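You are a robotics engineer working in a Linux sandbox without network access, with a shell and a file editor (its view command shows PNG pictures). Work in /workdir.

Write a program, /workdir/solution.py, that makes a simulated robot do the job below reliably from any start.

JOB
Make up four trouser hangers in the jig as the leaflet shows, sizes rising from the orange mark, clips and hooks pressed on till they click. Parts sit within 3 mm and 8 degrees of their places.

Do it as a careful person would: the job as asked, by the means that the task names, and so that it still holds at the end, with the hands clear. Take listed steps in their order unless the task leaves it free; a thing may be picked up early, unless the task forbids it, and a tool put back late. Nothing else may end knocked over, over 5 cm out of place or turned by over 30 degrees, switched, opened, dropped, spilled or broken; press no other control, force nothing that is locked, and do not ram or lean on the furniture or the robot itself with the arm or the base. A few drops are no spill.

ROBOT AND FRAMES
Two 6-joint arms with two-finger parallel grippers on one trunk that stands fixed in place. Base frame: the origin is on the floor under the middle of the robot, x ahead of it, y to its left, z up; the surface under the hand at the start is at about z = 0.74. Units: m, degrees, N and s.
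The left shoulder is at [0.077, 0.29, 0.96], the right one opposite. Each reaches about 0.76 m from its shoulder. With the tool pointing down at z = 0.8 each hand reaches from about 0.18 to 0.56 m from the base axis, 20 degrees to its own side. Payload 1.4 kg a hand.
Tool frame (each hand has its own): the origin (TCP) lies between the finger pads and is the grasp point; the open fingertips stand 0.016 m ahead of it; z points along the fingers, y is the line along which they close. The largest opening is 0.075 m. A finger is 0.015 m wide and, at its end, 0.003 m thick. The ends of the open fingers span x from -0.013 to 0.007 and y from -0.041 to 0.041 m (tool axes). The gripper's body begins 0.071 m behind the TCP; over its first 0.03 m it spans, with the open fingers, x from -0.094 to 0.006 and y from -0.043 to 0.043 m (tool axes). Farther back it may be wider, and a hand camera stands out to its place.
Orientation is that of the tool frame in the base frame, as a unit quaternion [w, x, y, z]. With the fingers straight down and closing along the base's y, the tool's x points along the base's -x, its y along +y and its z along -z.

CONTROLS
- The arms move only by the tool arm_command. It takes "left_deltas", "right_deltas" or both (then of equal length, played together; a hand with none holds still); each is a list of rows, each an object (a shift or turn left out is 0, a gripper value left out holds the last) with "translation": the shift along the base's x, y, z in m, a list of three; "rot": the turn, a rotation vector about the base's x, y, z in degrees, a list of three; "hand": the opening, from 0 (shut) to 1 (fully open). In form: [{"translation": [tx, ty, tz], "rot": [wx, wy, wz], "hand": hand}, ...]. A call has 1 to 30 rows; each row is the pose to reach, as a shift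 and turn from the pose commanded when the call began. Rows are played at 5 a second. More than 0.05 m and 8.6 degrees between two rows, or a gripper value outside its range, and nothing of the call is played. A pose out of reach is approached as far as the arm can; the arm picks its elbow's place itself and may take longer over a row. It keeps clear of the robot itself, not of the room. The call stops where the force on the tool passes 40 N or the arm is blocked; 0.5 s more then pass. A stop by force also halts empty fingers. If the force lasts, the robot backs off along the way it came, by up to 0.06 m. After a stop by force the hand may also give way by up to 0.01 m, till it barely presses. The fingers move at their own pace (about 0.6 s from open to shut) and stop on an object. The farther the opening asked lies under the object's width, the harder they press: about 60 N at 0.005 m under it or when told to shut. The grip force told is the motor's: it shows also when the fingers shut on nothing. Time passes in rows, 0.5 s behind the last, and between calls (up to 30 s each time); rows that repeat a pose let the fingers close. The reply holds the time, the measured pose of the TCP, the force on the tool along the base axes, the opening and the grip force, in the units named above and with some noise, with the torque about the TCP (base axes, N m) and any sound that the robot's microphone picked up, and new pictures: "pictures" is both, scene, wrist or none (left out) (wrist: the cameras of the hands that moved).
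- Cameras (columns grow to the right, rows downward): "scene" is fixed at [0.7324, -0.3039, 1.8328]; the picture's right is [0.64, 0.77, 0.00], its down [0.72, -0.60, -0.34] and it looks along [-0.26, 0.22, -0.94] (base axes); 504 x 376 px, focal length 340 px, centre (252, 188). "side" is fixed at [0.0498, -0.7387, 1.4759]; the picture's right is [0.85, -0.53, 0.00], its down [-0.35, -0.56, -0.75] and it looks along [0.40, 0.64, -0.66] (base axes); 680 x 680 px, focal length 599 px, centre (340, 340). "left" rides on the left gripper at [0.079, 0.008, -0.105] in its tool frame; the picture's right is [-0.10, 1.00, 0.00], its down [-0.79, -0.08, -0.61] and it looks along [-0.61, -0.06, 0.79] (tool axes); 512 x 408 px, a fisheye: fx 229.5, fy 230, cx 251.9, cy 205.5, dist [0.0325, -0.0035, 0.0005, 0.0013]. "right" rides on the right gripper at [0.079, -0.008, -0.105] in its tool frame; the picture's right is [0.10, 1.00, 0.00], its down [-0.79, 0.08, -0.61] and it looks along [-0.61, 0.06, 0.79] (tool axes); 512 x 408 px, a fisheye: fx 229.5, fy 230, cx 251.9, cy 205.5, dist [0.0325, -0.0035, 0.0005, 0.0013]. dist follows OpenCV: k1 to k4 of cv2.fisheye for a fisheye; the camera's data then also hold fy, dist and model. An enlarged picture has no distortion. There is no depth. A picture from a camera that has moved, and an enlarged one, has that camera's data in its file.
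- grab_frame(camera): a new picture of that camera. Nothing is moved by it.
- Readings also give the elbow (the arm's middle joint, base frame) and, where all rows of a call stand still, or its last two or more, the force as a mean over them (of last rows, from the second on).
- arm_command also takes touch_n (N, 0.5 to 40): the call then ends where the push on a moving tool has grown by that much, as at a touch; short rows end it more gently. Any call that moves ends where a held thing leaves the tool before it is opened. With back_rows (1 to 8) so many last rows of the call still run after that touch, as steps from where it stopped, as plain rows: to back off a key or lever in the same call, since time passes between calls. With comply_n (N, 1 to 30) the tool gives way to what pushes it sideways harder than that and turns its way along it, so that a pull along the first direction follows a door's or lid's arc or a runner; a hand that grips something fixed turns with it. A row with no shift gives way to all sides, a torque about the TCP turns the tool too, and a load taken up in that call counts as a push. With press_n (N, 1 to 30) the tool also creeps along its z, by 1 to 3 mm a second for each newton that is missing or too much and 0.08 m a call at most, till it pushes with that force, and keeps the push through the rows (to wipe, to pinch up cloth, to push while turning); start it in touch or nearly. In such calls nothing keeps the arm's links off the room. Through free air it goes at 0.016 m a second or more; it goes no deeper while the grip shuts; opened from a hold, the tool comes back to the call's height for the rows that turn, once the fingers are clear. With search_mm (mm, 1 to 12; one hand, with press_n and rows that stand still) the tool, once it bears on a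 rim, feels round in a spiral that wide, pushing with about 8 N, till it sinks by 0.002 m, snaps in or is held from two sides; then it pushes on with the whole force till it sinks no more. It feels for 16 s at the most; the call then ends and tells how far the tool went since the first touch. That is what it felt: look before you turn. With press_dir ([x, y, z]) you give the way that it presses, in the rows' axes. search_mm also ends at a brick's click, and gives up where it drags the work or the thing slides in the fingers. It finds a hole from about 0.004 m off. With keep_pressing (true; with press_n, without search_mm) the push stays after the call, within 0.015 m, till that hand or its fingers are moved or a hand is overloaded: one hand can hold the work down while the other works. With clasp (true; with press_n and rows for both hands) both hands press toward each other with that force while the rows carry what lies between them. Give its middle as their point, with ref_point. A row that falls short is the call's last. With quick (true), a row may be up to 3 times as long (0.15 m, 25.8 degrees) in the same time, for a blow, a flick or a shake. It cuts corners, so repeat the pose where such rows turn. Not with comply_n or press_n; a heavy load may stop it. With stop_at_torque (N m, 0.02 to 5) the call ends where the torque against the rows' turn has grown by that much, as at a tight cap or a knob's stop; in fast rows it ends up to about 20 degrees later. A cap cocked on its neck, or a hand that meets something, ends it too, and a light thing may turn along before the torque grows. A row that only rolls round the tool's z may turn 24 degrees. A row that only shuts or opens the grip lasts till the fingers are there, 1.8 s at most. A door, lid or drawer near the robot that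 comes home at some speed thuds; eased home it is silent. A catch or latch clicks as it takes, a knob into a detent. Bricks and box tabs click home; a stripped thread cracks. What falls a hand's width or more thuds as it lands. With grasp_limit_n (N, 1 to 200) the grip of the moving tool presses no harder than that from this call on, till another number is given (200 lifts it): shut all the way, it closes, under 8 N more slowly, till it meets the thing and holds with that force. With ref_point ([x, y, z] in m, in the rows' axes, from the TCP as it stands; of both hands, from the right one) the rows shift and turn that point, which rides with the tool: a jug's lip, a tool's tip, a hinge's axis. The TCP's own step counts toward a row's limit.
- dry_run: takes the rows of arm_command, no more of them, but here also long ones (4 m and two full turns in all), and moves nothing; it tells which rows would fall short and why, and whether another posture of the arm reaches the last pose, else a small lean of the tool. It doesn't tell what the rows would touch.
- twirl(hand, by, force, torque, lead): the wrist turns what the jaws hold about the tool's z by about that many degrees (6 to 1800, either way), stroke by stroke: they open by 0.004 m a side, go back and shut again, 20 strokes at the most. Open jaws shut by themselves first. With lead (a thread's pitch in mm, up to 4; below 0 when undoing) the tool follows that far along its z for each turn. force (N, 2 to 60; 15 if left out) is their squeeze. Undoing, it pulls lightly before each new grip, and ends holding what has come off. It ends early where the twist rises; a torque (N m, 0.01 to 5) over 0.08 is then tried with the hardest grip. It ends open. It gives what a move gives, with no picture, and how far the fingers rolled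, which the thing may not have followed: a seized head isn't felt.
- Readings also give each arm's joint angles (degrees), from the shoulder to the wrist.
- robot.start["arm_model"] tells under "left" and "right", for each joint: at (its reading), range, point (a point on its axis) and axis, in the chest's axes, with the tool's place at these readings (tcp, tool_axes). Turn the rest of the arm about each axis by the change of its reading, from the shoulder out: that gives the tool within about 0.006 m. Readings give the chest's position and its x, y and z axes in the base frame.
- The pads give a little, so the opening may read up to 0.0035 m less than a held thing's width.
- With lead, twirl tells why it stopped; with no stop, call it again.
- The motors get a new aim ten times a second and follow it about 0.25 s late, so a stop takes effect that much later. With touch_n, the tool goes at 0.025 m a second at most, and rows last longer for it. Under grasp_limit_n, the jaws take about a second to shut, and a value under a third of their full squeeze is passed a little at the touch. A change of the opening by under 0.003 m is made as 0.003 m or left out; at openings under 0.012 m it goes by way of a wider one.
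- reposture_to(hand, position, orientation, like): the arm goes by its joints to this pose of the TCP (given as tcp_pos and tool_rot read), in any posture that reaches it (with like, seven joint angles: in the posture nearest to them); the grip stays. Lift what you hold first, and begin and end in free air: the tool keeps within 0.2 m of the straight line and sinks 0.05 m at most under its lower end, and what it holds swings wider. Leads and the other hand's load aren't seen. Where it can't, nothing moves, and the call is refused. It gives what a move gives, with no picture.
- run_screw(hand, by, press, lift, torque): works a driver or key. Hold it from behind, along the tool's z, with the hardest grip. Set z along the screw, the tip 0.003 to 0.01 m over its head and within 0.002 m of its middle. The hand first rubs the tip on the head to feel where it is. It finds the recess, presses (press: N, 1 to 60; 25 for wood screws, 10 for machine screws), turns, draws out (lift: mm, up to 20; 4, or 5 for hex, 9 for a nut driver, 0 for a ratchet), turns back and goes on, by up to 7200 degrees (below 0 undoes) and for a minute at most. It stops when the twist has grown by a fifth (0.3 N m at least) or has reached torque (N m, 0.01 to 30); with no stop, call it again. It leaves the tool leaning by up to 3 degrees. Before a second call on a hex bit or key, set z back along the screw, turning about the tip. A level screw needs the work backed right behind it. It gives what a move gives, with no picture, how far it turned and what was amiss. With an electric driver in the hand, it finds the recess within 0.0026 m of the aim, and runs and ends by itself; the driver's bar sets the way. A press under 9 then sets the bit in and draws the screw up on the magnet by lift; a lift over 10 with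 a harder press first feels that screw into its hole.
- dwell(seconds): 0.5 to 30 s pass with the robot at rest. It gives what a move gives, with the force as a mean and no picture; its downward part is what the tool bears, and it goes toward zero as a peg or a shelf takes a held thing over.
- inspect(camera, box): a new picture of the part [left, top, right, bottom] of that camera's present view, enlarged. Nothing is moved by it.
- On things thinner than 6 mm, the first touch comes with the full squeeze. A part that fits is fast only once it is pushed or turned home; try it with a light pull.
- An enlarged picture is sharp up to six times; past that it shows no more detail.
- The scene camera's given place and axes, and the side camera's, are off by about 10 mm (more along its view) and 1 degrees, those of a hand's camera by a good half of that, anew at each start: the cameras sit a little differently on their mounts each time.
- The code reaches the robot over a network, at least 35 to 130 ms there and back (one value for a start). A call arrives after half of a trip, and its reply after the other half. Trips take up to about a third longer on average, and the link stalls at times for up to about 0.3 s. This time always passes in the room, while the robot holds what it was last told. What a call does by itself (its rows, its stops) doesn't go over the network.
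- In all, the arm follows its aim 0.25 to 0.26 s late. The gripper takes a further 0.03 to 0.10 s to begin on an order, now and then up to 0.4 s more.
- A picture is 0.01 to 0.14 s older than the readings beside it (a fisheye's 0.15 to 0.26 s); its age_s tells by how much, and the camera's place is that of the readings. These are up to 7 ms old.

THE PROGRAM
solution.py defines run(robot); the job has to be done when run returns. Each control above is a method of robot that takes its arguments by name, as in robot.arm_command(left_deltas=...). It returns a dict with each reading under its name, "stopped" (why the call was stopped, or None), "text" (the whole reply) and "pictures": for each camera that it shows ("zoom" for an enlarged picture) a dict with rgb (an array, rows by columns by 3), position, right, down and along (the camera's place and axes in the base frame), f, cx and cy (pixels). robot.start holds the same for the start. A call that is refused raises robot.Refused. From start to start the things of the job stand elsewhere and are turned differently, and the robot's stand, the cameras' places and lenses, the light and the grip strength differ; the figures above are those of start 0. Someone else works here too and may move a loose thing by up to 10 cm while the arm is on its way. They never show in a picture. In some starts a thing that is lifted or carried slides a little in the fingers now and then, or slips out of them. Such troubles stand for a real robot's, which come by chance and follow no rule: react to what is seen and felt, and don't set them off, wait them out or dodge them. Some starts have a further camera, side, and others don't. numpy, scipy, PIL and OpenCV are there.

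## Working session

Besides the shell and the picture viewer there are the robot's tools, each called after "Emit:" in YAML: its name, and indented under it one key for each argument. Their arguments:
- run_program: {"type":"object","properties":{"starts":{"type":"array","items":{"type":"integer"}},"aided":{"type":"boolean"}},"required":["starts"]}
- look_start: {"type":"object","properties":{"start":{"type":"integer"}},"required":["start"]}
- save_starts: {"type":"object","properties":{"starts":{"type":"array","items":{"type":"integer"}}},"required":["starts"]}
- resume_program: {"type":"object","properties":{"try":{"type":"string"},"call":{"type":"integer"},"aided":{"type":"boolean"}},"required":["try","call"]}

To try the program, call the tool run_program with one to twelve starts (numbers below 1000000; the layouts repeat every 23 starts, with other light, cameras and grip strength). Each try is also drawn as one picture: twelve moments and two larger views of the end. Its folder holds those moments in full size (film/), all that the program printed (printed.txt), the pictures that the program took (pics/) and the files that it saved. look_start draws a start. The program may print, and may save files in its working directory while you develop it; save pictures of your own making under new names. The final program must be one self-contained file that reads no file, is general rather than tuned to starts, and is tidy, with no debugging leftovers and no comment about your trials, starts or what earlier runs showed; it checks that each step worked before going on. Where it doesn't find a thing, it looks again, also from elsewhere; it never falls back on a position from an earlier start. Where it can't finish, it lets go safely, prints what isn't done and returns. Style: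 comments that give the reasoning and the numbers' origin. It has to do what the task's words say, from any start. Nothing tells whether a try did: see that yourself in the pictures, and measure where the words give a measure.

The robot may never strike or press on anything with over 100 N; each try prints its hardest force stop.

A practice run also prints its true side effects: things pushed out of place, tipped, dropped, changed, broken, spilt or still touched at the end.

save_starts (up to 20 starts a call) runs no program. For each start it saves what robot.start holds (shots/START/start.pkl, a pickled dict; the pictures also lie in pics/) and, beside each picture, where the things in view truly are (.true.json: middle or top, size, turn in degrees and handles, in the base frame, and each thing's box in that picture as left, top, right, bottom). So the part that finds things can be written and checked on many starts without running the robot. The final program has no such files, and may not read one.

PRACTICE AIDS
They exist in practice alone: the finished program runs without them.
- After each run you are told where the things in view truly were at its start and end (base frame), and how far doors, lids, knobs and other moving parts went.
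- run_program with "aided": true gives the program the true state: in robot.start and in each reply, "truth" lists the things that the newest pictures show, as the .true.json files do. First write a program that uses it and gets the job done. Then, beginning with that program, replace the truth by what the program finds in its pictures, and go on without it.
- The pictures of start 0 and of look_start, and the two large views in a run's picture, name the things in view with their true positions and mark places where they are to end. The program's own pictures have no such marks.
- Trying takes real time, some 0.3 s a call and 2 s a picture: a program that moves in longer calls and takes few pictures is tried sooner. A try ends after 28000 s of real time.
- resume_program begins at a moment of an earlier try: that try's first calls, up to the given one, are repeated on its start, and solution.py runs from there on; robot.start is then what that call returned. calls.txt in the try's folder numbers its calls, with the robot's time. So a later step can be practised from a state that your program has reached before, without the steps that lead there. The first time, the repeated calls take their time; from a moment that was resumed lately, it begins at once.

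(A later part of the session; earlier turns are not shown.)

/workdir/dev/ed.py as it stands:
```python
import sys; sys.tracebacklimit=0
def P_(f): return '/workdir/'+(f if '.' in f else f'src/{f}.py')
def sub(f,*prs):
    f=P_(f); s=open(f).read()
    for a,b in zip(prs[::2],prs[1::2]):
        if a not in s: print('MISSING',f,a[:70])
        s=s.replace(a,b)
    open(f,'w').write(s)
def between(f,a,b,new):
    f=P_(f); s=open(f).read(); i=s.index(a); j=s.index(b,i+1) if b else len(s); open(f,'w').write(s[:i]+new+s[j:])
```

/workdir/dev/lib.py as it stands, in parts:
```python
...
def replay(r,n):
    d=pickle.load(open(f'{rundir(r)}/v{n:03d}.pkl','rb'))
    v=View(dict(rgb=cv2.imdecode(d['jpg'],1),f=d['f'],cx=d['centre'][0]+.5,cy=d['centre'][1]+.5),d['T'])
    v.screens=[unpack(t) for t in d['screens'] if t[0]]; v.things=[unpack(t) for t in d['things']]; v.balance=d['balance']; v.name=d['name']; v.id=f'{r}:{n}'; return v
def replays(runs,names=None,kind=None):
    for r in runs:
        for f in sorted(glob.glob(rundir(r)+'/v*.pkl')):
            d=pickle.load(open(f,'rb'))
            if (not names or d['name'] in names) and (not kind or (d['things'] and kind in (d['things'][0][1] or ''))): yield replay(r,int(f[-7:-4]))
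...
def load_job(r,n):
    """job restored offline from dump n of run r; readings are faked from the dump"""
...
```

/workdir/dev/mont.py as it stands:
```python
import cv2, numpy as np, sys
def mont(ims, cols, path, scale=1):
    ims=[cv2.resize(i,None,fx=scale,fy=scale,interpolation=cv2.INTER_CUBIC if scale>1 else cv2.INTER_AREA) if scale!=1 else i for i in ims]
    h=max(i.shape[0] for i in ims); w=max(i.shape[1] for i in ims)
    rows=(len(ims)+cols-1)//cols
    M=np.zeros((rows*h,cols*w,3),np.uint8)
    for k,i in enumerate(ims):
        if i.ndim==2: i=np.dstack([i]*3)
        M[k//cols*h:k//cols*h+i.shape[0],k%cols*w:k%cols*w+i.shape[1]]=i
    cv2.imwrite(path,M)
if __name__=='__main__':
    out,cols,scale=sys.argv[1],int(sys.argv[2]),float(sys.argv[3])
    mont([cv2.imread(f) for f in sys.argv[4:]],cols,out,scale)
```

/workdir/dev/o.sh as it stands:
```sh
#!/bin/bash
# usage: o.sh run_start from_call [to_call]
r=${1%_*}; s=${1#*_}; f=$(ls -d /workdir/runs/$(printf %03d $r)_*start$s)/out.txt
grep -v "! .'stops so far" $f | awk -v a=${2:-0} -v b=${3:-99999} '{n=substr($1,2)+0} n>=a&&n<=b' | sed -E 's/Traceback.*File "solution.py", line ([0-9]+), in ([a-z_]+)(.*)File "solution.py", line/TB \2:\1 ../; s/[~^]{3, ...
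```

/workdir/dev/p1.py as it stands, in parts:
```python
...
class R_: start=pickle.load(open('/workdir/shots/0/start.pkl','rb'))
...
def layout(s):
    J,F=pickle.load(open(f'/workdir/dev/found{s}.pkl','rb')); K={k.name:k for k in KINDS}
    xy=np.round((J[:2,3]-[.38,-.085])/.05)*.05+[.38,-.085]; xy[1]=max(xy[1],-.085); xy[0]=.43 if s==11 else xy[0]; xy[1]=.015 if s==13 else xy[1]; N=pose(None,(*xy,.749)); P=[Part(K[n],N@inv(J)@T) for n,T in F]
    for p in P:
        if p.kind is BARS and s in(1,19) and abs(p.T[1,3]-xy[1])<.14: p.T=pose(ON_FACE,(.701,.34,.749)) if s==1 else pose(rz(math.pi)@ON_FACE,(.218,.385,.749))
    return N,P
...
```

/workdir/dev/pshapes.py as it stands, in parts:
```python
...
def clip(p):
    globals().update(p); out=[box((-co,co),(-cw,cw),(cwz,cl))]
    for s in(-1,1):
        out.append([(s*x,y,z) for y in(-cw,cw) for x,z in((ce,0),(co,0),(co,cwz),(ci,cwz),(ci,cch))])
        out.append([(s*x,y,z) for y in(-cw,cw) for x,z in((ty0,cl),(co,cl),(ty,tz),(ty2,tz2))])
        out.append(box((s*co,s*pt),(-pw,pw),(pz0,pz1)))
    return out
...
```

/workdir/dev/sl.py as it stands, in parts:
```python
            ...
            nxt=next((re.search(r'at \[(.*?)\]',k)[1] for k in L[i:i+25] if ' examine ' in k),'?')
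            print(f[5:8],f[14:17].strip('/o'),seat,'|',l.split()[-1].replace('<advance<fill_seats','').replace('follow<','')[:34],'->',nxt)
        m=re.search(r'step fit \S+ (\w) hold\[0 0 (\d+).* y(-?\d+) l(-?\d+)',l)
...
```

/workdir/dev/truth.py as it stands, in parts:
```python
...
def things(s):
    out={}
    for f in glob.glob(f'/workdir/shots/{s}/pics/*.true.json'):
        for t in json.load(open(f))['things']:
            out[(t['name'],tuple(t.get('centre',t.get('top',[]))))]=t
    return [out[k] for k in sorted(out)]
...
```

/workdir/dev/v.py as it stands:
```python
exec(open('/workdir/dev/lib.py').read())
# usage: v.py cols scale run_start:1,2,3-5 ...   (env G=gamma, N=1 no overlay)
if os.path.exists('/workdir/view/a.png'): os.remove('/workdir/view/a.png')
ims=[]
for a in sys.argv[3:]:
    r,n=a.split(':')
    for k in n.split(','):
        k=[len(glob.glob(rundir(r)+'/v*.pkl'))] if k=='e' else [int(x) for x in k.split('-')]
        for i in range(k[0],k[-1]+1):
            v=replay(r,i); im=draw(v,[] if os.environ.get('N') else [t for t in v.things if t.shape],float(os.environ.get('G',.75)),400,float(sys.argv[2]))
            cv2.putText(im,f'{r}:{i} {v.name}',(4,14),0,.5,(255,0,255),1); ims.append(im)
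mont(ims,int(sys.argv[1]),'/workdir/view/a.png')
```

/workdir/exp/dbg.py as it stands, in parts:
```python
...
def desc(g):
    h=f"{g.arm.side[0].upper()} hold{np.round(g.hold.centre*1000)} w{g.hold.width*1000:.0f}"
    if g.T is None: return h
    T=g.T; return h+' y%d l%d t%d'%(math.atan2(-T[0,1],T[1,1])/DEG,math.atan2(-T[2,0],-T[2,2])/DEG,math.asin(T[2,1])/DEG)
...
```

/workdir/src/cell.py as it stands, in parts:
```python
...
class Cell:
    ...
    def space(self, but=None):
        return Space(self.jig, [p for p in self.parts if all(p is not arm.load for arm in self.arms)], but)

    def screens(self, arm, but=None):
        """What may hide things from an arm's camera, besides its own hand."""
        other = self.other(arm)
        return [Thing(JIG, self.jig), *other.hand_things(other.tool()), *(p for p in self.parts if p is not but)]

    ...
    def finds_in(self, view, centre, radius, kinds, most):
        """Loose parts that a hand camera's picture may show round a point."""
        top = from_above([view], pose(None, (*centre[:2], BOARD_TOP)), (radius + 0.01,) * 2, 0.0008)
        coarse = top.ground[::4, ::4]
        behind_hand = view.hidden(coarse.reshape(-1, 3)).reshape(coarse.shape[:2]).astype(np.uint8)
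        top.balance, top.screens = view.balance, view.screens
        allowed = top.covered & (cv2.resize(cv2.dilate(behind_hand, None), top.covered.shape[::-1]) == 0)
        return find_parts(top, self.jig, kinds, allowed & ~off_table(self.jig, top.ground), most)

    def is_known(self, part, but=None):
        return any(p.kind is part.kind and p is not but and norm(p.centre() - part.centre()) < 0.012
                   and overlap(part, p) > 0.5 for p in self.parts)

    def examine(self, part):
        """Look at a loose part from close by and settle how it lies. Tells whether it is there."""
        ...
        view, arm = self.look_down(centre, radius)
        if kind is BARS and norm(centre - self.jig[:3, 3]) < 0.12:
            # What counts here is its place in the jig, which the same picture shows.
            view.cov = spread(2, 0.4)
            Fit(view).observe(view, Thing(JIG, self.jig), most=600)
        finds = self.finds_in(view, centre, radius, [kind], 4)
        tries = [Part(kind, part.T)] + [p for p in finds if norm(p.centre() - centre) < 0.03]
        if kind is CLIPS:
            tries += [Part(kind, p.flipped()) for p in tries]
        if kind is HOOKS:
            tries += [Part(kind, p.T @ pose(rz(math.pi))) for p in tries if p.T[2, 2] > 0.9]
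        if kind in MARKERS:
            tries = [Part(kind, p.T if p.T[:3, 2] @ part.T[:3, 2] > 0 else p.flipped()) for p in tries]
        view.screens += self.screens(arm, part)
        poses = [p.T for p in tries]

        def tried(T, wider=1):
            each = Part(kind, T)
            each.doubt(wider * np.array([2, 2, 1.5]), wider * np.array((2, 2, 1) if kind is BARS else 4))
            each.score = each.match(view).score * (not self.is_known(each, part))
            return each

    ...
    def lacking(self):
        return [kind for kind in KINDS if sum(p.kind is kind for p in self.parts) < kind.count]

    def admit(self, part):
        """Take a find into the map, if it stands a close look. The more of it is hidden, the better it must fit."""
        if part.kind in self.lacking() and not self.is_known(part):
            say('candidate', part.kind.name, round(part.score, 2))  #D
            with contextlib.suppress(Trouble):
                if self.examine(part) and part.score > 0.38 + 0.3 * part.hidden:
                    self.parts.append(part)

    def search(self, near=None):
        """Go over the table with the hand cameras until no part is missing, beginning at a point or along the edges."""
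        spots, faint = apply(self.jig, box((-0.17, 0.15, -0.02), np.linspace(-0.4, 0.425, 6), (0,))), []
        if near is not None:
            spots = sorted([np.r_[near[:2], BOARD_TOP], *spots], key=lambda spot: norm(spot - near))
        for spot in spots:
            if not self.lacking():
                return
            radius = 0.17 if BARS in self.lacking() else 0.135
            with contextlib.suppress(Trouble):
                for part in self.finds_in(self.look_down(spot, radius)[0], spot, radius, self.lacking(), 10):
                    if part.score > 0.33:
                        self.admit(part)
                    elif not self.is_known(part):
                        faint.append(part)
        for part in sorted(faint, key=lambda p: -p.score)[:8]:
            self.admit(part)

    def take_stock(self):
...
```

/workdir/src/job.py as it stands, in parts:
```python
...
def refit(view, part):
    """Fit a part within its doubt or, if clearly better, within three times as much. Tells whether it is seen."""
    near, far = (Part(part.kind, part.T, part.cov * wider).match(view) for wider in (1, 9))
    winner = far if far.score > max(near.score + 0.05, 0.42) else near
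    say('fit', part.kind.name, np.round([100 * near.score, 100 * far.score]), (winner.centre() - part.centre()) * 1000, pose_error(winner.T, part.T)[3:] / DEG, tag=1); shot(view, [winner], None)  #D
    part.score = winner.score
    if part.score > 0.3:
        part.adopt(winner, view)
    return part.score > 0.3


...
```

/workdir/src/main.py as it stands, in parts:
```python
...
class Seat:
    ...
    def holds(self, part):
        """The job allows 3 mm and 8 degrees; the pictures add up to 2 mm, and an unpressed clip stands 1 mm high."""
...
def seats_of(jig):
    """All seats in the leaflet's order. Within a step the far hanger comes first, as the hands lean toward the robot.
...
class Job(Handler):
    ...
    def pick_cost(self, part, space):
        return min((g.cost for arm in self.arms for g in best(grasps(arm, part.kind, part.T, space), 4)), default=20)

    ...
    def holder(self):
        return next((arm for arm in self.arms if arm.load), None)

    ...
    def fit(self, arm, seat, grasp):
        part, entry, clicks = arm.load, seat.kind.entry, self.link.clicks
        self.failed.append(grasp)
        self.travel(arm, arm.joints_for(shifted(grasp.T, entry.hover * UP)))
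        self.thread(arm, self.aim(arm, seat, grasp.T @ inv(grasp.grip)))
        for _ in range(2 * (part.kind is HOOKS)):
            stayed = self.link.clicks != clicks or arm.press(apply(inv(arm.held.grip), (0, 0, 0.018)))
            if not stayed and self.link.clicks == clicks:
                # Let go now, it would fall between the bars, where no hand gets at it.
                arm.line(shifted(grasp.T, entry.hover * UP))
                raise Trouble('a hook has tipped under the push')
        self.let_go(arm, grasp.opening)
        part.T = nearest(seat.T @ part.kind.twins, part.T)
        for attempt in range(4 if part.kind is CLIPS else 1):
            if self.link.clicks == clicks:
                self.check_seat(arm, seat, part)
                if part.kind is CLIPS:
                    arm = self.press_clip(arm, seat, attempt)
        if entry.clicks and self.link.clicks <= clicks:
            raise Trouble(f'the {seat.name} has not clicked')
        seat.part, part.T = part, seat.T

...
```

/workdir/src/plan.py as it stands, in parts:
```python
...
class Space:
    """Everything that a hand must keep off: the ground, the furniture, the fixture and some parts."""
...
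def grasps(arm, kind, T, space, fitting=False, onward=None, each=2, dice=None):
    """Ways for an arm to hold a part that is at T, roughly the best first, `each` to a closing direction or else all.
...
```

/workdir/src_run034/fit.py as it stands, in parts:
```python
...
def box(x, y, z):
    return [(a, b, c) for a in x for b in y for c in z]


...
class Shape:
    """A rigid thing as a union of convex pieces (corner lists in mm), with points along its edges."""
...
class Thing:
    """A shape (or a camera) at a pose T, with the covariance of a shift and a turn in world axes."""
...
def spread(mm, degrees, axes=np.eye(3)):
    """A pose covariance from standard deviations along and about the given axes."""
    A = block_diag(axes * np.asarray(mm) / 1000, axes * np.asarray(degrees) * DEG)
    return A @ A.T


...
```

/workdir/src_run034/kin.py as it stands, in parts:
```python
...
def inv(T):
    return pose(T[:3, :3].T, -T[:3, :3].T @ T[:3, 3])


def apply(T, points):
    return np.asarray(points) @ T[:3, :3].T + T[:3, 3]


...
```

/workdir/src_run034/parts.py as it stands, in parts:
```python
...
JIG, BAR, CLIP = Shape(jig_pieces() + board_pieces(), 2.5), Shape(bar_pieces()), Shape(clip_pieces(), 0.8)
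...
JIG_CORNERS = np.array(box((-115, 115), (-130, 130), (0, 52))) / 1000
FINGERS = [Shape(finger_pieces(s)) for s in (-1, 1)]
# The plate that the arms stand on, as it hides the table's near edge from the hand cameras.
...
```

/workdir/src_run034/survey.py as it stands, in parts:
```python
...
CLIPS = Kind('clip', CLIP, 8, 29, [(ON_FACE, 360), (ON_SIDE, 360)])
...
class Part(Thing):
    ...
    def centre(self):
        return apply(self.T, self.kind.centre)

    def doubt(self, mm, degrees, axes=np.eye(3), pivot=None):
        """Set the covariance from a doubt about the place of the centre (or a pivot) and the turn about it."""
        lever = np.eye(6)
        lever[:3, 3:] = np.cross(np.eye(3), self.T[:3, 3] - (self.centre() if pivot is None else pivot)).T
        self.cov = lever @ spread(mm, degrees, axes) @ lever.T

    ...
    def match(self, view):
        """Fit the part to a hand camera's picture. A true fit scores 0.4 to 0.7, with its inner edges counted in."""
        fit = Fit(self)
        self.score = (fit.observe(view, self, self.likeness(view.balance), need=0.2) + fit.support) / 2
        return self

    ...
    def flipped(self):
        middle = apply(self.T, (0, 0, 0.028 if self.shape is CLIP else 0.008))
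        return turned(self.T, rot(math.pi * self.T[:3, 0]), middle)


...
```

```bash
cd /workdir; sed -n 1,45p src/survey.py | grep -n "Kind\|ON_\|rest" ; grep -n "def find_parts" -A42 src/survey.py; W=150 dev/o.sh 34_150 839 1200 | grep "examine" | awk '{print $1,$2,$0}' | sed -E 's/^(c[0-9]+ p[0-9]+) .* at /\1 /' | tail -22 | tr '\n' ';'; python3 dev/v.py 1 1.4 34_150:e
```

```text
305:def find_parts(top, jig, wanted, allowed, most=30):
306-    """The parts of the wanted kinds that a view from above may show, the likeliest first."""
307-    found = []
308-    for kind in wanted:
309-        for score, T in candidates(top, kind, allowed, 4 if kind.count == 1 else most):
310-            part = Part(kind, T)
311-            seen = part.centre()
312-            part.let_rest(jig)
313-            sight = seen - top.T[:3, 3]
314-            part.T[:2, 3] += sight[:2] * (part.centre()[2] - seen[2]) / sight[2]
315-            part.doubt((2, 2, 1), (1, 1, 1) if kind is BARS else (4, 4, 3))
316-            part.score = math.sqrt(score * Fit(part).observe(top, part, part.likeness(top.balance), need=0.2))
317-            found.append(part)
318-        for T in kind.stands:
319-            part = Part(kind, jig @ T, spread((2, 2, 1), (1.5, 1.5, 10)))
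320-            if top.inside(top.project(apply(part.T, kind.shape.corners))).all():
321-                part.score = 0.85 * Fit(part).observe(top, part, part.likeness(top.balance), need=0.2)
322-                found.append(part)
323-    kept = []
324-    for part in sorted(found, key=lambda p: -p.score):
325-        if all(overlap(part, other) < 0.2 for other in kept):
326-            kept.append(part)
327-    return kept
328-
c1083 p219 [-58.9 114.7 13.3] [-1 -0 0] 0.2;c1085 p220 [-2.2 120.7 23.7] [-0.9 -0 -0.4] 4.0;c1087 p221 [-2.2 120.5 23.4] [-0.9 0 -0.4] 0.3;c1091 p222 [-90.7 0.6 51.5] [-0 -0 1] 36.8;c1093 p223 [-2.1 121.8 23.4] [-0.9 -0 -0.4] -0.6;c1097 p224 [-1.9 120.8 23.4] [-0.9 0 -0.4] -0.1;c1101 p225 [-2.7 112.2 29] [-1 -0.1 -0.1] 12.0;c1107 p226 [-70 122 17.9] [-1 -0 0.3] -2.6;c1109 p227 [15.1 120.9 17.9] [-1 -0 0.2] -1.0;c1111 p228 [17 120 17.4] [-1 0 -0.2] -2.5;c1115 p229 [-90.7 0.6 51.7] [-0 -0 1] 37.3;c1117 p230 [16.9 120.8 23] [-0.8 -0 0.6] -5.4;c1121 p231 [17 121.3 22.9] [-0.8 0 0.6] -5.3;c1125 p232 [16.9 120.8 23.6] [-0.8 -0.1 0.6] -5.2;c1129 p233 [16.7 122.6 23.7] [-0.8 -0.1 0.6] -5.0;c1133 p234 [-90.8 0.5 51.9] [0 -0 1] 36.3;c1135 p235 [16.3 122.4 23.7] [-0.8 -0.1 0.6] -5.1;c1139 p236 [15.8 120.9 28] [-0.7 -0.1 0.7] -3.2;c1157 p240 [-4.9 125.1 16.2] [-1 0 -0.1] 1.9;c1159 p241 [-2.7 125.3 15.9] [-1 0 -0.1] 0.3;c1163 p242 [1 131.3 22.4] [-0.9 -0.3 -0.3] -1.9;c1167 p244 [2.5 125.3 25.3] [-0.9 -0.1 -0.4] 3.9;
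```

View /workdir/view/a.png

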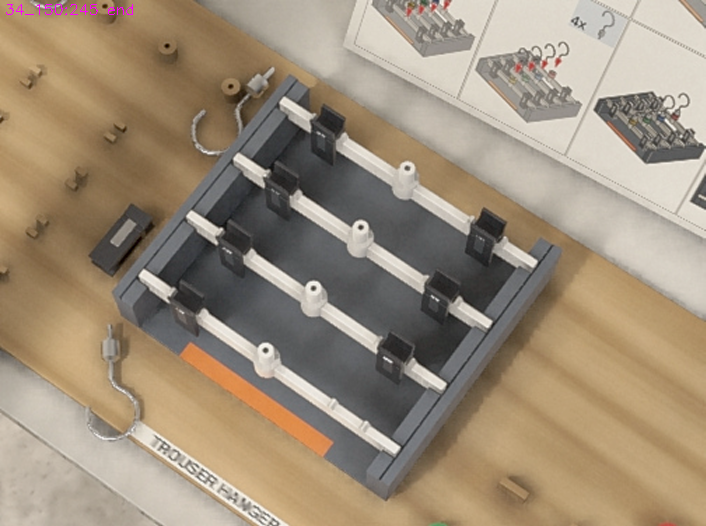

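```bash
cd /workdir; sed -n 82,209p src/survey.py; sed -n 293,304p src/survey.py; sed -n 20,50p src/fit.py; grep -n "def hidden" -A14 src/fit.py; cat dev/f4.py; ls runs/034_start150/pics | sed -n '300,304p'
```

```text
def colour_share(name, rgb):
    """How well colours, in which the table is grey, suit a part: 0 to 1."""
    rg, gb = tints(rgb)
    if name == 'yellow marker':
        return ramp(gb - 2.2 * np.abs(rg), 0.15, 0.4)
    if name == 'green marker':
        return ramp(-rg, 0.15, 0.35) * ramp(gb, 0, 0.15)
    if name == 'blue marker':
        return ramp(-rg, 0.15, 0.35) * ramp(-gb, 0.15, 0.3)
    if name == 'red marker':
        return ramp(rg - np.abs(gb), 0.15, 0.4)
    return ramp(np.abs(rg) + np.abs(gb), 0.6, 0.35)


def darkness(top, rgb):
    """How much darker each place is than the lightest of its surroundings, 0 to 1."""
    light = np.log(rgb[..., 0] + 6)
    size = round(0.045 / top.pixel)
    return ramp(cv2.morphologyEx(light, cv2.MORPH_CLOSE, np.ones((size, size), np.uint8)) - light, 0.18, 0.45)


def spread_out(features, count):
    """Indices of so many rows that lie far from each other."""
    chosen, gap = [], np.full(len(features), np.inf)
    for _ in range(count):
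        chosen.append(int(np.argmax(gap)))
        gap = np.minimum(gap, norm(features - features[chosen[-1]], axis=1))
    return chosen


def stencil(shape, R, count=40):
    """A part lying as R says, from straight above: its pose, edge points, their normals' angles, inner points."""
    corners = shape.corners @ R.T
    T = pose(R, -np.r_[(corners.min(0) + corners.max(0))[:2] / 2, corners[:, 2].min()])
    camera = View({'rgb': np.zeros((40, 40, 3)), 'f': 100, 'cx': 20, 'cy': 20}, pose(DOWN, (0.001, 0.002, 2)))
    points, out, outline, _ = camera.edges(Thing(shape, T), 600)
    angles = np.arctan2(out[:, 1], out[:, 0])
    pick = spread_out(np.c_[points[:, :2], 0.01 * np.cos(2 * angles), 0.01 * np.sin(2 * angles)], count)
    inner = (points - 0.0025 * out)[outline]
    return T, points[pick], angles[pick], inner[spread_out(inner[:, :2], 14)]


def candidates(top, kind, allowed, most):
    """The poses at which a part's stencil lies best on the edges and colours of a view from above."""
    def halved(image):
        return cv2.GaussianBlur(image.astype(np.float32), (0, 0), 1.5)[::2, ::2]

    rgb = top.rgb * top.balance
    colour = colour_share(kind.name, rgb) * (darkness(top, rgb) if kind.shape is CLIP else 1) * allowed
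    xx, yy, xy = (halved((a * b).mean(2)) for a, b in ((top.dy, top.dy), (top.dx, top.dx), (top.dx, top.dy)))
    gate = halved(cv2.dilate(colour, np.ones((5, 5)))) / (xx + yy + halved(2 * top.grain + 0.008 * rgb[..., 1]) ** 2)
    layers = [gate * ((xx - yy) * math.cos(a) + 2 * xy * math.sin(a)) for a in np.arange(12) * math.pi / 6]
    layers.append(halved(colour))
    step, (rows, columns), lifted = 2 * top.pixel, gate.shape, {}
    pad, eye = round(0.13 / step), top.T[:3, 3]

    def window(layer, point):
        """The layer, shifted so that a point of the stencil falls on the stencil's origin."""
        key = layer, round(point[2] / 0.006)
        if key not in lifted:
            shrink = 1 - key[1] * 0.006 / (eye[2] - BOARD_TOP)
            warp = np.c_[shrink * np.eye(2), (1 - shrink) * top.centre / 2 + pad]
            size = columns + 2 * pad, rows + 2 * pad
            lifted[key] = cv2.warpAffine((layers[layer] * 100).astype(np.int16), warp, size)
        r, c = pad + round(point[0] / step), pad + round(point[1] / step)
        return lifted[key][r:r + rows, c:c + columns]

    best, which, poses = np.zeros(gate.shape, np.float32), np.zeros(gate.shape, int), []
    for R, span in kind.rests:
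        T, points, angles, inner = stencil(kind.shape, R)
        for yaw in np.arange(0, span * DEG, 0.004 / norm(points[:, :2], axis=1).max()):
            turn = rz(yaw)
            edges = sum(window(round((a + yaw) * 12 / math.pi) % 12, p) for a, p in zip(angles, points @ turn.T))
            colours = sum(window(12, p) for p in inner @ turn.T)
            score = edges.astype(np.float32) * colours / (1e4 * len(points) * len(inner))
            which[score > best] = len(poses)
            best = np.maximum(best, score)
            poses.append(pose(turn) @ T)
    peaks = np.argwhere((best == cv2.dilate(best, np.ones((7, 7)))) & (best > 0.1))
    peaks = sorted(map(tuple, peaks), key=lambda p: -best[p])[:most]
    axes = top.T[:3, :3] @ [[0, 1, 0], [1, 0, 0], [0, 0, -1]]
    return [(best[r, c], pose(axes, top.ground[2 * r, 2 * c]) @ poses[which[r, c]]) for r, c in peaks]


class Kind:
    def __init__(self, name, shape, count, centre, rests):
        self.name, self.shape, self.count, self.rests = name, shape, count, rests
        self.centre, self.stands = np.array([0, 0, centre / 1000]), []


UPRIGHT, ON_FACE, ON_BACK, ON_SIDE = np.eye(3), ry(90 * DEG), ry(-90 * DEG), rx(90 * DEG)
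BARS = Kind('bar', BAR, 4, 11, [(UPRIGHT, 180), (ON_FACE, 360)])
CLIPS = Kind('clip', CLIP, 8, 29, [(ON_FACE, 360), (ON_SIDE, 360)])
MARKERS = [Kind(f'{colour} marker', MARKER, 1, 8, [(UPRIGHT, 1), (ON_FACE, 180), (ry(35 * DEG), 360)])
           for colour in ('yellow', 'green', 'blue', 'red')]
HOOKS = Kind('hook', HOOK, 4, 38, [(ON_FACE, 360), (ON_BACK, 360)])
KINDS = [BARS, CLIPS, *MARKERS, HOOKS]
# Clips and hooks may also stand in their holders on the board.
CLIPS.stands = [pose(None, (x / 1000, y / 1000, 0)) for x, y in PEGS]
HOOKS.stands = [pose(rz(yaw * DEG), (x / 1000, y / 1000, 0.002)) for x, y in SOCKETS for yaw in range(0, 360, 30)]


def table_balance(top, jig):
    """Channel gains that make the table just beside the board grey."""
    local = apply(inv(jig), top.ground[::4, ::4])
    outside = np.maximum(np.abs(local[..., 0] + 0.02) - 0.17, np.abs(local[..., 1]) - 0.43)
    colours = top.rgb[::4, ::4][(outside > 0.01) & (outside < 0.035) & top.covered[::4, ::4]] + 1
    return np.median(colours[:, 1:2] / colours, axis=0)


def skin(pieces, spacing):
    """Points all over the faces of convex pieces, about so far apart."""
    points = []
    for corners in pieces:
        for triangle in corners[ConvexHull(corners).simplices]:
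            sides = norm(np.roll(triangle, 1, 0) - np.roll(triangle, 2, 0), axis=1)
            a, b, c = np.roll(triangle, -np.argmax(sides), 0)
            u, v = np.meshgrid(*(np.linspace(0, 1, int(norm(p - a) / spacing * 1.3) + 2) for p in (b, c)))
            points.append(a + np.c_[u.ravel(), v.ravel()][(u + v).ravel() < 1.0001] @ [b - a, c - a])
    points = np.vstack([*pieces, *points])
    return points[np.unique(np.rint(points / spacing) @ [1, 1e4, 1e8], return_index=True)[1]]


for each in KINDS:
    each.skin = skin(each.shape.pieces, 0.0015)
    each.coarse = skin(each.shape.pieces, 0.004)


                for a in (ink, ink[::-1, ::-1]))
    return float(up - down) * (max(up, down) > 0.6)


def overlap(a, b):
    """The share of part a that takes the same place as part b. Heights, which are less sure, count little."""
    if norm(a.centre() - b.centre()) > 0.25:
        return 0
    first, second = (apply(p.T, p.kind.coarse) * [1, 1, 0.15] for p in (a, b))
    return np.mean(cKDTree(second).query(first)[0] < 0.003)


            hull = ConvexHull(corners)
            eq = hull.equations
            planes.append(eq[np.unique(eq.round(5) + 0.0, axis=0, return_index=True)[1]])
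            for i, m in np.ndindex(hull.neighbors.shape):
                j = hull.neighbors[i, m]
                if i < j and eq[i, :3] @ eq[j, :3] < 0.9995:
                    a, b = corners[np.delete(hull.simplices[i], m)]
                    length = norm(b - a)
                    n = max(1, round(length * 1000 / step))
                    rows += [(*(a + (b - a) * (t + 0.5) / n), *((b - a) / length), *eq[i, :3], *eq[j, :3])
                             for t in range(n)]
        most = max(map(len, planes))
        self.planes = np.array([np.vstack([p] + [p[:1]] * (most - len(p))) for p in planes])
        self.corners = np.vstack(self.pieces)
        self.lows = np.array([p.min(0) for p in self.pieces])
        self.highs = np.array([p.max(0) for p in self.pieces])
        # Where another piece covers one of an edge's two faces it is a joint and shows nothing.
        rows = np.array(rows)
        aside = 2e-4 * (rows[:, 6:9] - rows[:, 9:12])
        rows = rows[~(self.holds(rows[:, :3] + aside) | self.holds(rows[:, :3] - aside))]
        self.points, self.along = rows[:, :3], rows[:, 3:6]
        self.faces = rows[:, 6:12].reshape(-1, 2, 3)
        self.sharp = (self.faces[:, 0] * self.faces[:, 1]).sum(1) < 0.72
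        self.telltale = np.ones(len(rows), bool)

    def holds(self, points):
        inside = np.zeros(len(points), bool)
        for planes in self.planes:
            inside |= (points @ planes[:, :3].T + planes[:, 3]).max(1) < -1e-6
        return inside

111:    def hidden(self, points, but=None):
112-        out = np.zeros(len(points), bool)
113-        for screen in self.screens:
114-            if screen is not but:
115-                back = inv(screen.T)
116-                out |= screen.shape.first_hit(apply(back, self.T[:3, 3]), apply(back, points), 3e-4) < 0.995
117-        return out
118-
119-    def edges(self, thing, most):
120-        """Visible edge points of a thing: place, outward normal of the sight plane, is it outline."""
121-        s, eye = thing.shape, apply(inv(thing.T), self.T[:3, 3])
122-        facing = np.einsum('esk,ek->es', s.faces, eye - s.points) > 0
123-        ids = np.nonzero((facing[:, 0] != facing[:, 1]) | (facing.all(1) & s.sharp))[0]
124-        ids = ids[self.inside(self.project(apply(thing.T, s.points[ids])))]
125-        ids = thinned(ids, 2 * most)
__name__='x'; exec(open('/workdir/dev/p1.py').read())
say=lambda *a,**k:0
_s=open('/workdir/exp/dbg.py').read(); exec(_s[_s.index('def desc'):_s.index('_call=')])
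import multiprocessing as mp
def one(a):
    jx,jy=a
    J=pose(None,(jx,jy,.749)); job=Job(R_); job.jig,job.seats=J,seats_of(J)
    job.parts=[]
    for s in job.seats[:16]:
        s.part=Part(s.kind,s.T); job.parts.append(s.part)
    seat=job.seats[16]; o=''; t0=time.time()
    for y,yaw in((-.14,0),(.14,100),(-.25,200)):
        p=Part(HOOKS,J@pose(rz(yaw*DEG)@ON_FACE,(-.155,y,0))@pose(None,-HOOKS.centre)); p.let_rest(J); job.parts.append(p)
        r=job.route(p,seat); st=r.first_grasp(p.T); o+=' %s%.1f'%(st.what,st.cost); job.parts.pop()
    return '%.3f %.3f L%d R%d'%(jx,jy,*[len(v) for v in r.finals.values()])+o+' '+' '.join(desc(v[0])[-12:] for v in r.finals.values() if v)+' t%d'%(time.time()-t0)
for a in [(jx,jy) for jx in eval(sys.argv[1]) for jy in (-.135,-.085,-.035,.015,.065,.115,.165)]: print(one(a),flush=True)
196_zoom.png
199_zoom.json
199_zoom.png
207_zoom.json
207_zoom.png
```

```bash
cd /workdir; cat > /tmp/e4.py <<'E'
exec(open('/workdir/dev/ed.py').read())
sub('cell','''        behind_hand = view.hidden(coarse.reshape(-1, 3)).reshape(coarse.shape[:2]).astype(np.uint8)
        top.balance, top.screens = view.balance, view.screens
        allowed = top.covered & (cv2.resize(cv2.dilate(behind_hand, None), top.covered.shape[::-1]) == 0)
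''','''        # The jig's walls are left out, as they are dark and as wide as a clip.
        top.balance, top.screens = view.balance, [*view.screens, Thing(WALLS, self.jig)]
        hidden = top.hidden(coarse.reshape(-1, 3)).reshape(coarse.shape[:2]).astype(np.uint8)
        allowed = top.covered & (cv2.resize(cv2.dilate(hidden, None), top.covered.shape[::-1]) == 0)
''','''    def admit(self, part):
''','''    def admit(self, part, least):
''','''part.score > 0.38 + 0.3 * part.hidden:''','''part.score > least + 0.3 * part.hidden:''',
'''                        self.admit(part)
                    elif not self.is_known(part):
                        faint.append(part)
        for part in sorted(faint, key=lambda p: -p.score)[:8]:
            self.admit(part)
''','''                        self.admit(part, 0.5)
                    if not self.is_known(part):
                        faint.append(part)
        # What fits less well gets its turn only when nothing better has shown up anywhere.
        for part in sorted(faint, key=lambda p: (p.kind not in self.lacking(), -p.score))[:12]:
            self.admit(part, 0.38)
''','''            each.score = each.match(view).score * (not self.is_known(each, part))
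''','''            walled_in = WALLS.holds(apply(inv(self.jig) @ each.match(view).T, kind.coarse)).mean() > 0.3
            each.score *= not (walled_in or self.is_known(each, part))
''')
sub('parts','''FINGERS = [''','''WALLS = Shape([box((-115, 115), (s * 110, s * 130), (0, 50)) for s in (-1, 1)], 50)
FINGERS = [''')
E
python3 /tmp/e4.py; grep -n "def from_above" -A22 src/survey.py; cd dev; cat > g2.py <<'E'
import lib; from lib import *
lib.say=lambda *a,**k:0
R=[]
for v in replays(sys.argv[1:],['held','pre','offer','check_seat'],'clip'):
    p=v.things[0]; v.cov=spread(1,.25); o=[]
    for T in (p.T,p.flipped()):
        q=Part(CLIPS,T); q.doubt(3,4); o.append(q.match(v).score)
    R.append(o)
    if o[1]>o[0]-.02: print(v.id,v.name,np.round(o,2))
R=np.array(R); print(len(R),np.percentile(R,[5,50,95],axis=0))
E
(python3 g2.py 34_150 > /tmp/a.txt & python3 g2.py 34_139 34_147 > /tmp/b.txt & python3 g2.py 34_144 34_152 > /tmp/c.txt; wait); cat /tmp/[abc].txt; grep -n "inspect" ../runs/034_start150/calls.txt | sed -n '128,134p' | cut -c1-150; cat ../runs/034_start150/pics/199_zoom.json | head -c 400
```

```text
16:def from_above(views, frame, half, pixel):
17-    """Pictures from one spot as a single one that looks straight down on a rectangle about `frame`.
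18-
19-    Rows run along the frame's x, columns along its y. Later pictures add detail to the first.
20-    """
21-    eye = apply(inv(frame), views[0].T[:3, 3])
22-    x, y = np.meshgrid(*(np.arange(-h, h, pixel) for h in half), indexing='ij')
23-    ground = apply(frame, np.dstack([x, y, np.zeros_like(x)]))
24-    image = None
25-    for view in views:
26-        pixels = view.project(ground)
27-        rgb, shown = view.sample(view.raw, pixels).astype(np.float32), view.inside(pixels, 0)
28-        if image is None:
29-            first, image, covered = rgb, rgb.copy(), shown
30-        elif shown.any():
31-            # Each picture has its own exposure: give it the broad light of the first.
32-            light = [cv2.blur(a * shown[..., None], (45, 45)) + 1e-3 for a in (first, rgb)]
33-            image[shown] = (rgb * light[0] / light[1])[shown]
34-    cy, cx = (eye[:2] + half) / pixel + 0.5
35-    picture = {'rgb': image, 'f': eye[2] / pixel, 'cx': cx, 'cy': cy}
36-    top = View(picture, frame @ pose(np.array([[0, 1, 0], [1, 0, 0], [0, 0, -1]]), eye))
37-    top.ground, top.pixel, top.covered = ground, pixel, covered
38-    return top
34_150:101 pre [0.53 0.64]
34_150:103 offer [0.48 0.63]
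34_150:104 held [0.36 0.61]
34_150:107 held [0.3 0.5]
34_150:110 held [0.31 0.53]
34_150:112 held [0.32 0.56]
34_150:114 held [0.45 0.55]
34_150:116 held [0.33 0.6 ]
34_150:118 held [0.44 0.53]
34_150:120 held [0.26 0.39]
34_150:122 held [0.27 0.49]
34_150:153 pre [0.01 0.07]
34_150:156 pre [0.31 0.31]
34_150:160 pre [0.02 0.01]
34_150:164 pre [0.02 0.03]
34_150:167 pre [0.02 0.02]
34_150:170 pre [0.   0.01]
34_150:174 pre [0.02 0.01]
34_150:178 pre [0.21 0.24]
34_150:180 pre [0.   0.18]
34_150:194 pre [0.36 0.36]
34_150:197 pre [0.01 0.01]
34_150:200 pre [0. 0.]
34_150:204 pre [0.31 0.32]
34_150:207 pre [0. 0.]
34_150:238 held [0.02 0.06]
82 [[0.01 0.01]
 [0.57 0.36]
 [0.68 0.56]]
34_139:68 pre [0.48 0.52]
34_139:70 offer [0.03 0.06]
34_139:72 offer [0.67 0.66]
34_139:110 offer [0.44 0.48]
34_147:20 held [0.   0.01]
34_147:69 pre [0. 0.]
109 [[0.4  0.22]
 [0.56 0.35]
 [0.69 0.48]]
34_144:109 pre [0.5  0.68]
34_144:110 held [0.26 0.41]
34_144:112 offer [0.06 0.06]
34_144:113 held [0.33 0.35]
34_144:115 offer [0.06 0.06]
34_144:116 held [0.28 0.27]
34_152:64 held [0.44 0.42]
117 [[0.39 0.23]
 [0.58 0.35]
 [0.68 0.47]]
549:549 849.2 s inspect
552:552 852.1 s inspect
553:553 852.6 s inspect
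554:554 853.1 s inspect
603:603 908.6 s inspect
606:606 911.7 s inspect
607:607 912.2 s inspect
{"position": [0.3014, -0.0296, 0.8223], "right": [0.6649, 0.6073, 0.4348], "down": [-0.577, 0.048, 0.8153], "along": [0.4743, -0.793, 0.3824], "f": 1138.5, "cx": 241.8, "cy": 514.3, "age_s": 0.167}
```

```bash
cd /workdir; cat > /tmp/e5.py <<'E'
exec(open('/workdir/dev/ed.py').read())
sub('job','''    winner = far if far.score > max(near.score + 0.05, 0.42) else near
''','''    winner = far if far.score > max(near.score + 0.05, 0.42) else near
    if part.kind is CLIPS:
        # An earlier look may have taken its jaws for its tabs.
        other = Part(CLIPS, winner.flipped())
        other.doubt(3, 4)
        winner = other if other.match(view).score > max(winner.score + 0.1, 0.47) else winner
''')
E
python3 /tmp/e5.py; cd dev; cat > g3.py <<'E'
import lib; from lib import *
lib.say=lambda *a,**k:0; lib.shot=lambda *a,**k:0
r='34_150'; job,seat=load_job(r,694); job.parts.remove(job.holder().load); job.holder().load=None
for n in [123,124,125,126,127,128,129,130,131,132,152,219,226]:
    v=replay(r,n)
    if v.name!='exam': print(n,v.name); continue
    p=v.things[0]; v.screens=v.screens[:3]; v.cov=spread(1,.25)
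    f=job.finds_in(v,p.centre(),.1,[CLIPS],10)
    job.look_down=lambda *a:(v,job.arms[0]); job.screens=lambda a,b:[Thing(JIG,job.jig)]+[q for q in job.parts if q is not b]
    job.examine(p); print(n,round(p.score,2),round(p.hidden,2),(apply(inv(job.jig),p.centre())*1000).round(),'|',*['%.2f%s'%(q.score,(apply(inv(job.jig),q.centre())[:2]*1000).round()) for q in f[:3]])
E
python3 g3.py; W=130 ./o.sh 34_144 0 9999 | grep -A14 "p109 pre" | head -30
```

```text
c517 p109 pre clip [28 46] [-2.4 -6.9 -3.8] [-1.5 5.4 -1.4]
c521 p110 closed 0.0169 0.017 [-0.3 0.3 -0.8 -0.3 0 -0.2] [-0.2 0.4 0.6]
c523 p110 held clip [25 36] [-0.7 -1.1 -2.1] [-4.6 0.7 -3.2]
c524 p111 NOTE swung 39 34 [0.6 7.3 -0.5 -20.4 2.3 -2.8]
c524 p112 step pass 5.6 R hold[0 0 45] w22
c527 p112 offer clip [4 18] [0 0 0] [-0 0 -0]
c527 p113 TROUBLE the part is not seen in the other hand hand_over
c528 p113 held clip [33 32] [-1 0.7 1.4] [-1.3 -0.1 -0.8]
c529 p114 NOTE swung 32 32 [-0.2 0.2 0.1 0.1 0.1 0.1]
c531 p115 step pass 5.2 R hold[0 0 45] w22
c534 p115 offer clip [5 19] [0 0 0] [0 0 -0]
c534 p116 TROUBLE the part is not seen in the other hand hand_over
c535 p116 held clip [26 29] [0.2 -0.8 -0.1] [-0.7 -0 -0.9]
c536 p117 NOTE swung 28 28 [-0 0.5 -0.2 1.2 0.6 1.3]
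c539 p118 ! ["stopped in (left hand): the force on the tool changed by as much as was askedTraceback (most recent call last):
  File "/workdir/dev/g3.py", line 3, in <module>
    r='34_150'; job,seat=load_job(r,694); job.parts.remove(job.holder().load); job.holder().load=None
                         ~~~~~~~~^^^^^^^
  File "/workdir/dev/lib.py", line 35, in load_job
    d=pickle.load(open(f'{rundir(r)}/d{n:04d}.pkl','rb')); st={}
                  ~~~~^^^^^^^^^^^^^^^^^^^^^^^^^^^^^^^^^^
FileNotFoundError: [Errno 2] No such file or directory: '/workdir/runs/034_start150/d0694.pkl'
```

```bash
cd /workdir/dev; ls ../runs/034_start150/d06*; sed -i 's/load_job(r,694)/load_job(r,633)/' g3.py; python3 g3.py; W=150 ./o.sh 34_144 495 517 | tail -12
```

```text
../runs/034_start150/d0604.pkl
../runs/034_start150/d0634.pkl
../runs/034_start150/d0695.pkl
c501 p106 press 44 [-11.1 8.1 -17] [2.8 -2.4 25.4]
c502 p106 press 48 [-12.1 8.5 -19.5] [3.0 0.1 26.6]
c503 p106 press 52 [-12.6 8.8 -20.1] [4.9 -3.2 31.7]
c504 p106 press 56 [-13.1 9.4 -21] [5.6 -3.3 33.4]
c507 p106 check_seat clip [8 16] [0 0 0] [0 0 0]
c510 p107 examine clip [35 53] [1 -0.8 -2.1] at [-29.3 -72.9 44] [0.1 -0.1 -1] 11.4
c510 p108 seated 3.4 [-172.7 -2.5 -8]
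c510 p108 TROUBLE the right clip 2 is not well seated check_seat<fit
c514 p108 NOTE leaning 37 66
c514 p108 examine clip [24 37] [0.7 -4.8 -2.4] at [-28.6 -77.7 41.6] [0.1 0.1 -1] 9.1
c514 p109 route pass 5.5 L hold[0 0 10] w17 y-89 l40 t5
c517 p109 pre clip [28 46] [-2.4 -6.9 -3.8] [-1.5 5.4 -1.4]Traceback (most recent call last):
  File "/workdir/dev/g3.py", line 3, in <module>
    r='34_150'; job,seat=load_job(r,633); job.parts.remove(job.holder().load); job.holder().load=None
                         ~~~~~~~~^^^^^^^
  File "/workdir/dev/lib.py", line 35, in load_job
    d=pickle.load(open(f'{rundir(r)}/d{n:04d}.pkl','rb')); st={}
                  ~~~~^^^^^^^^^^^^^^^^^^^^^^^^^^^^^^^^^^
FileNotFoundError: [Errno 2] No such file or directory: '/workdir/runs/034_start150/d0633.pkl'
```

```bash
cd /workdir/dev; sed -i 's/load_job(r,633)/load_job(r,634)/' g3.py; python3 g3.py; W=150 ./o.sh 34_144 480 495 | tail -12; cd ..; python3 dev/v.py 4 0.6 34_144:106,107,108 34_150:100
```

```text
123 0.0 0.9 [-73. 121.  14.] | 0.33[-60.  76.] 0.23[-103.   52.]
124 0.19 0.09 [-60.  65.  21.] | 0.28[-61.  68.] 0.28[-100.   95.] 0.25[-15.  87.]
125 0.29 0.15 [ 60. 100.  18.] | 0.28[61. 73.] 0.27[104.  76.] 0.16[61. 97.]
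126 0.39 0.48 [-100.  104.   41.] | 0.26[-72.  74.]
127 0.39 0.04 [59. 99. 25.] | 0.30[58. 72.] 0.30[60. 98.] 0.21[100.  74.]
128 0.4 0.32 [104.  25.  17.] | 0.29[107.  44.] 0.22[63. 66.] 0.20[104.  -7.]
129 0.31 0.41 [106. 101.   9.] | 0.38[105.  55.] 0.35[68. 71.] 0.24[58. 99.]
130 0.37 0.18 [-109.  -97.   12.] | 0.34[-109.  -97.] 0.20[-98. -46.]
131 0.0 0.85 [   3. -123.   21.] |
132 0.46 0.2 [-104.  -94.   28.] | 0.29[-105.  -76.] 0.20[-83. -74.]
152 0.47 0.29 [-101. -100.   19.] | 0.29[-97. -45.] 0.21[-111.  -88.] 0.15[-84. -93.]
219 0.36 0.01 [-59.  98.  20.] | 0.23[-63.  98.] 0.19[-54.  73.] 0.16[12. 98.]
226 0.0 0.85 [-70. 122.  18.] | 0.26[-65.  76.] 0.23[-109.   46.] 0.23[-24.  63.]
c481 p105 hop [0 0 0] [-0.2 0.7 0.1] -6.6 [0.2 0.0 0.5]
c482 p105 down [0.4 1.1 10.9 0.3 -0 0.1] [-0.6 -0.5 4.1]
c485 p105 check_seat clip [55 55] [-0.2 2.9 -0.4] [5.6 0.2 -0.3]
c485 p106 seated 3.0 [5.6 0.2 -0.3]
c490 p106 poke 5.0 L hold[0 0 45] w22 y0 l29 t0 [-0.4 -0.5 1.5]
c491 p106 press 4 [-3 3.1 -3.8] [-0.4 1.8 1.8]
c492 p106 press 8 [-3.9 3.1 -4.6] [0.9 -1.0 5.4]
c493 p106 press 12 [-4.3 3.7 -5.9] [-0.5 1.5 6.1]
c494 p106 press 16 [-5.3 4.4 -7] [1.0 0.3 8.0]
c495 p106 press 20 [-5.7 5.3 -8] [-0.3 0.6 12.2]
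```

View /workdir/view/a.png

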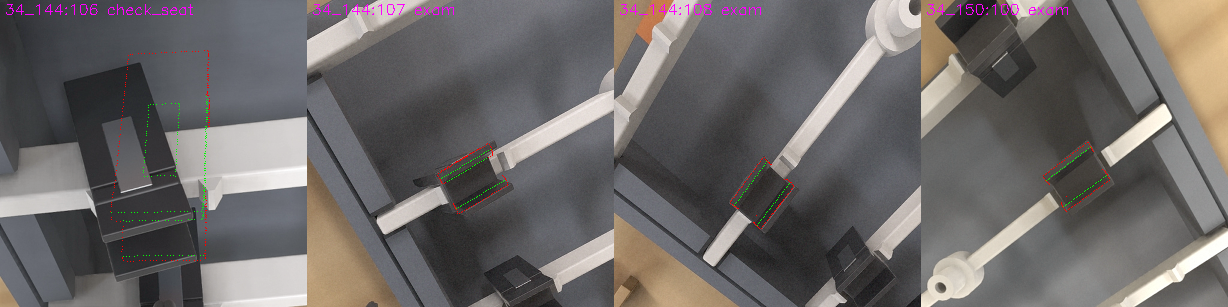

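```bash
cd /workdir; cat > /tmp/e6.py <<'E'
exec(open('/workdir/dev/ed.py').read())
sub('cell','''            tries += [Part(kind, p.flipped()) for p in tries]
''','''            # From above, the two ends of a standing clip cannot be told apart.
            tries += [Part(kind, p.flipped()) for p in tries if abs(p.T[2, 2]) < 0.8]
''')
E
python3 /tmp/e6.py; (cd dev; for l in "[0,9]" "[1,5]" "[2,13]" "[20,12]"; do python3 p3.py "$l" & done; wait) 2>&1 | cut -c1-200; for r in 142 144 149 151 152 154 158; do echo "## $r"; grep "TROUBLE" runs/034_start$r/out.txt | sed -E 's/\(stopped in row [0-9]+ \((left|right) hand\)://; s/; the commanded.*one\)//; s/<advance<fill_seats//' | cut -c1-130; done
```

```text
0  | L5 L1 L0 L0 | Rp6 Rp5 Rp4 Rp4 | Lp5 Lp4 Rp6 Rp11 | R4 R1 R0 R1 | L12 Lp8 Lp6 Rp18 t 65
9  out:cl14 out:cl21 | L0 L0 L0 L0 | Rp3 Rp4 Rp3 Rp5 | Rp5 Rp4 Rp6 Rp11 | L1 R8 R0 R0 | Lp6 Lp7 Lp8 Lp10 t 111
2  out:ba22 out:cl20 | Rp4 L1 L0 L0 | Rp6 Rp6 Rp4 Rp4 | Rp9 Rp8 Rp5 Rp7 | R4 L1 R0 R0 | Lp13 L5 Lp10 Lp10 t 182
20  out:gr16 out:hoinf | L5 L1 R0 L0 | Rp8 Rp7 Rp5 Rp4 | Lp5 Rp9 Rp7 Rp8 | R3 R2 R0 R0 | Lp12 Lp8 Lp8 FAIL t 207
1  out:ba16 out:hoinf | Rp5 L0 L0 L0 | Rp4 Rp7 Rp4 Rp3 | Rp6 Rp10 Rp5 Rp7 | R12 L1 L0 R0 | Lp10 Lp10 Lp15 Lp16 t 219
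13  | L3 L1 L0 Lp3 | Rp6 Rp4 Rp4 Rp3 | Rp9 Rp8 Rp8 Rp8 | R4 R1 R0 R0 | Lp13 Lp10 Lp9 Lp13 t 74
12  | L0 L0 L0 L5 | Rp4 Rp6 Rp3 Rp4 | Rp5 Rp5 Rp4 Rp5 | R3 R1 L0 R0 | Lp10 Lp8 Lp7 Lp8 t 57
5  out:cl12 out:cl17 | L0 L0 L0 L2 | Rp4 Rp3 Rp4 Rp8 | Rp7 Rp8 Rp5 Rp6 | R0 none R0 none | Lp7 L2 Lp7 Lp9 t 77
## 142
c626 p129 TROUBLE the hand did not get to its grasp close_on<pick<take_up
## 144
c510 p108 TROUBLE the right clip 2 is not well seated check_seat<fit
c527 p113 TROUBLE the part is not seen in the other hand hand_over
c534 p116 TROUBLE the part is not seen in the other hand hand_over
c729 p160 TROUBLE the right arm was stopped  the held thing left the tool follow<line<pick<take_up
c901 p193 TROUBLE the left arm was stopped  the held thing left the tool follow<line<pick<take_up
c937 p201 TROUBLE the right arm was stopped  the held thing left the tool follow<travel<travel<fit
c1016 p215 TROUBLE the hand did not get to its grasp close_on<pick<take_up
c1031 p218 TROUBLE there is no free path travel<hand_over
## 149
c240 p59 TROUBLE a clip is not where it was pick<take_up
c700 p156 TROUBLE the left arm was stopped  the held thing left the tool follow<travel<hand_over
## 151
c861 p177 TROUBLE the fingers did not close on the part as planned close_on<hand_over
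## 152
c484 p99 TROUBLE the left arm was stopped  the held thing left the tool follow<travel<fit
c701 p151 TROUBLE there is no free path travel<hand_over
c704 p152 TROUBLE there is no free path travel<hand_over
c730 p157 TROUBLE the left arm was stopped  the held thing left the tool follow<travel<travel<fit
## 154
c878 p176 TROUBLE a hook does not go in thread<fit
## 158
c472 p105 TROUBLE the fingers did not close on the part as planned close_on<pick<take_up
c536 p117 TROUBLE a clip is not where it was take_up
```

```bash
cd /workdir/dev; cat > g4.py <<'E'
__name__='x'; exec(open('/workdir/dev/p1.py').read())
say=lambda *a,**k:0
_s=open('/workdir/exp/dbg.py').read(); exec(_s[_s.index('def desc'):_s.index('_call=')])
s=int(sys.argv[1]); J,P=layout(s); job=Job(R_); job.jig,job.parts,job.seats=J,P,seats_of(J)
for p in P:
    sp=job.space(p)
    if job.pick_cost(p,sp)==20:
        d=np.random.default_rng(1); t=time.process_time(); F=[]; n=0
        while time.process_time()-t<25 and len(F)<10:
            n+=1
            for a in job.arms: F+=list(grasps(a,p.kind,p.T,sp,dice=d))
        print(s,p.kind.name,p.centre().round(3),apply(inv(J),p.centre()).round(3),'rounds',n,'found',len(F),[desc(g) for g in F[:2]],'alone',job.pick_cost(p,Space(J,[],p)))
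E
for l in 20 1 2 9; do python3 g4.py $l & done; wait
```

```text
9 clip [ 0.18 -0.01  0.76] [-0.2  -0.02  0.01] rounds 9 found 10 ['L hold[ 0.  0. 28.] w56 y-7 l-7 t-10', 'R hold[ 0.  0. 28.] w56 y11 l-4 t0'] alone 8.842707720046944
2 bar [0.71 0.24 0.75] [0.18 0.23 0.  ] rounds 22 found 10 ['L hold[ 0.  0. 32.] w12 y-7 l44 t-6', 'L hold[ 0.  0. 32.] w12 y-4 l46 t8'] alone 20
2 clip [ 0.68 -0.08  0.76] [ 0.15 -0.1   0.01] rounds 81 found 11 ['L hold[ 0.  0. 10.] w22 y-17 l54 t-18', 'L hold[ 0.  0. 10.] w22 y-15 l53 t-17'] alone 20
1 bar [0.71 0.34 0.75] [0.18 0.23 0.  ] rounds 7 found 10 ['L hold[ 0.  0. 32.] w12 y-3 l49 t-6', 'L hold[ 0.  0. 32.] w12 y-2 l48 t-23'] alone 20
1 hook [0.68 0.51 0.75] [ 0.15  0.39 -0.  ] rounds 221 found 0 [] alone 20
20 green marker [ 0.7  -0.03  0.75] [ 0.17  0.   -0.  ] rounds 49 found 10 ['R hold[0. 0. 9.] w22 y28 l50 t-3', 'R hold[0. 0. 9.] w22 y28 l51 t-2'] alone 20
20 hook [0.68 0.19 0.75] [0.15 0.22 0.  ] rounds 219 found 0 [] alone 20
```

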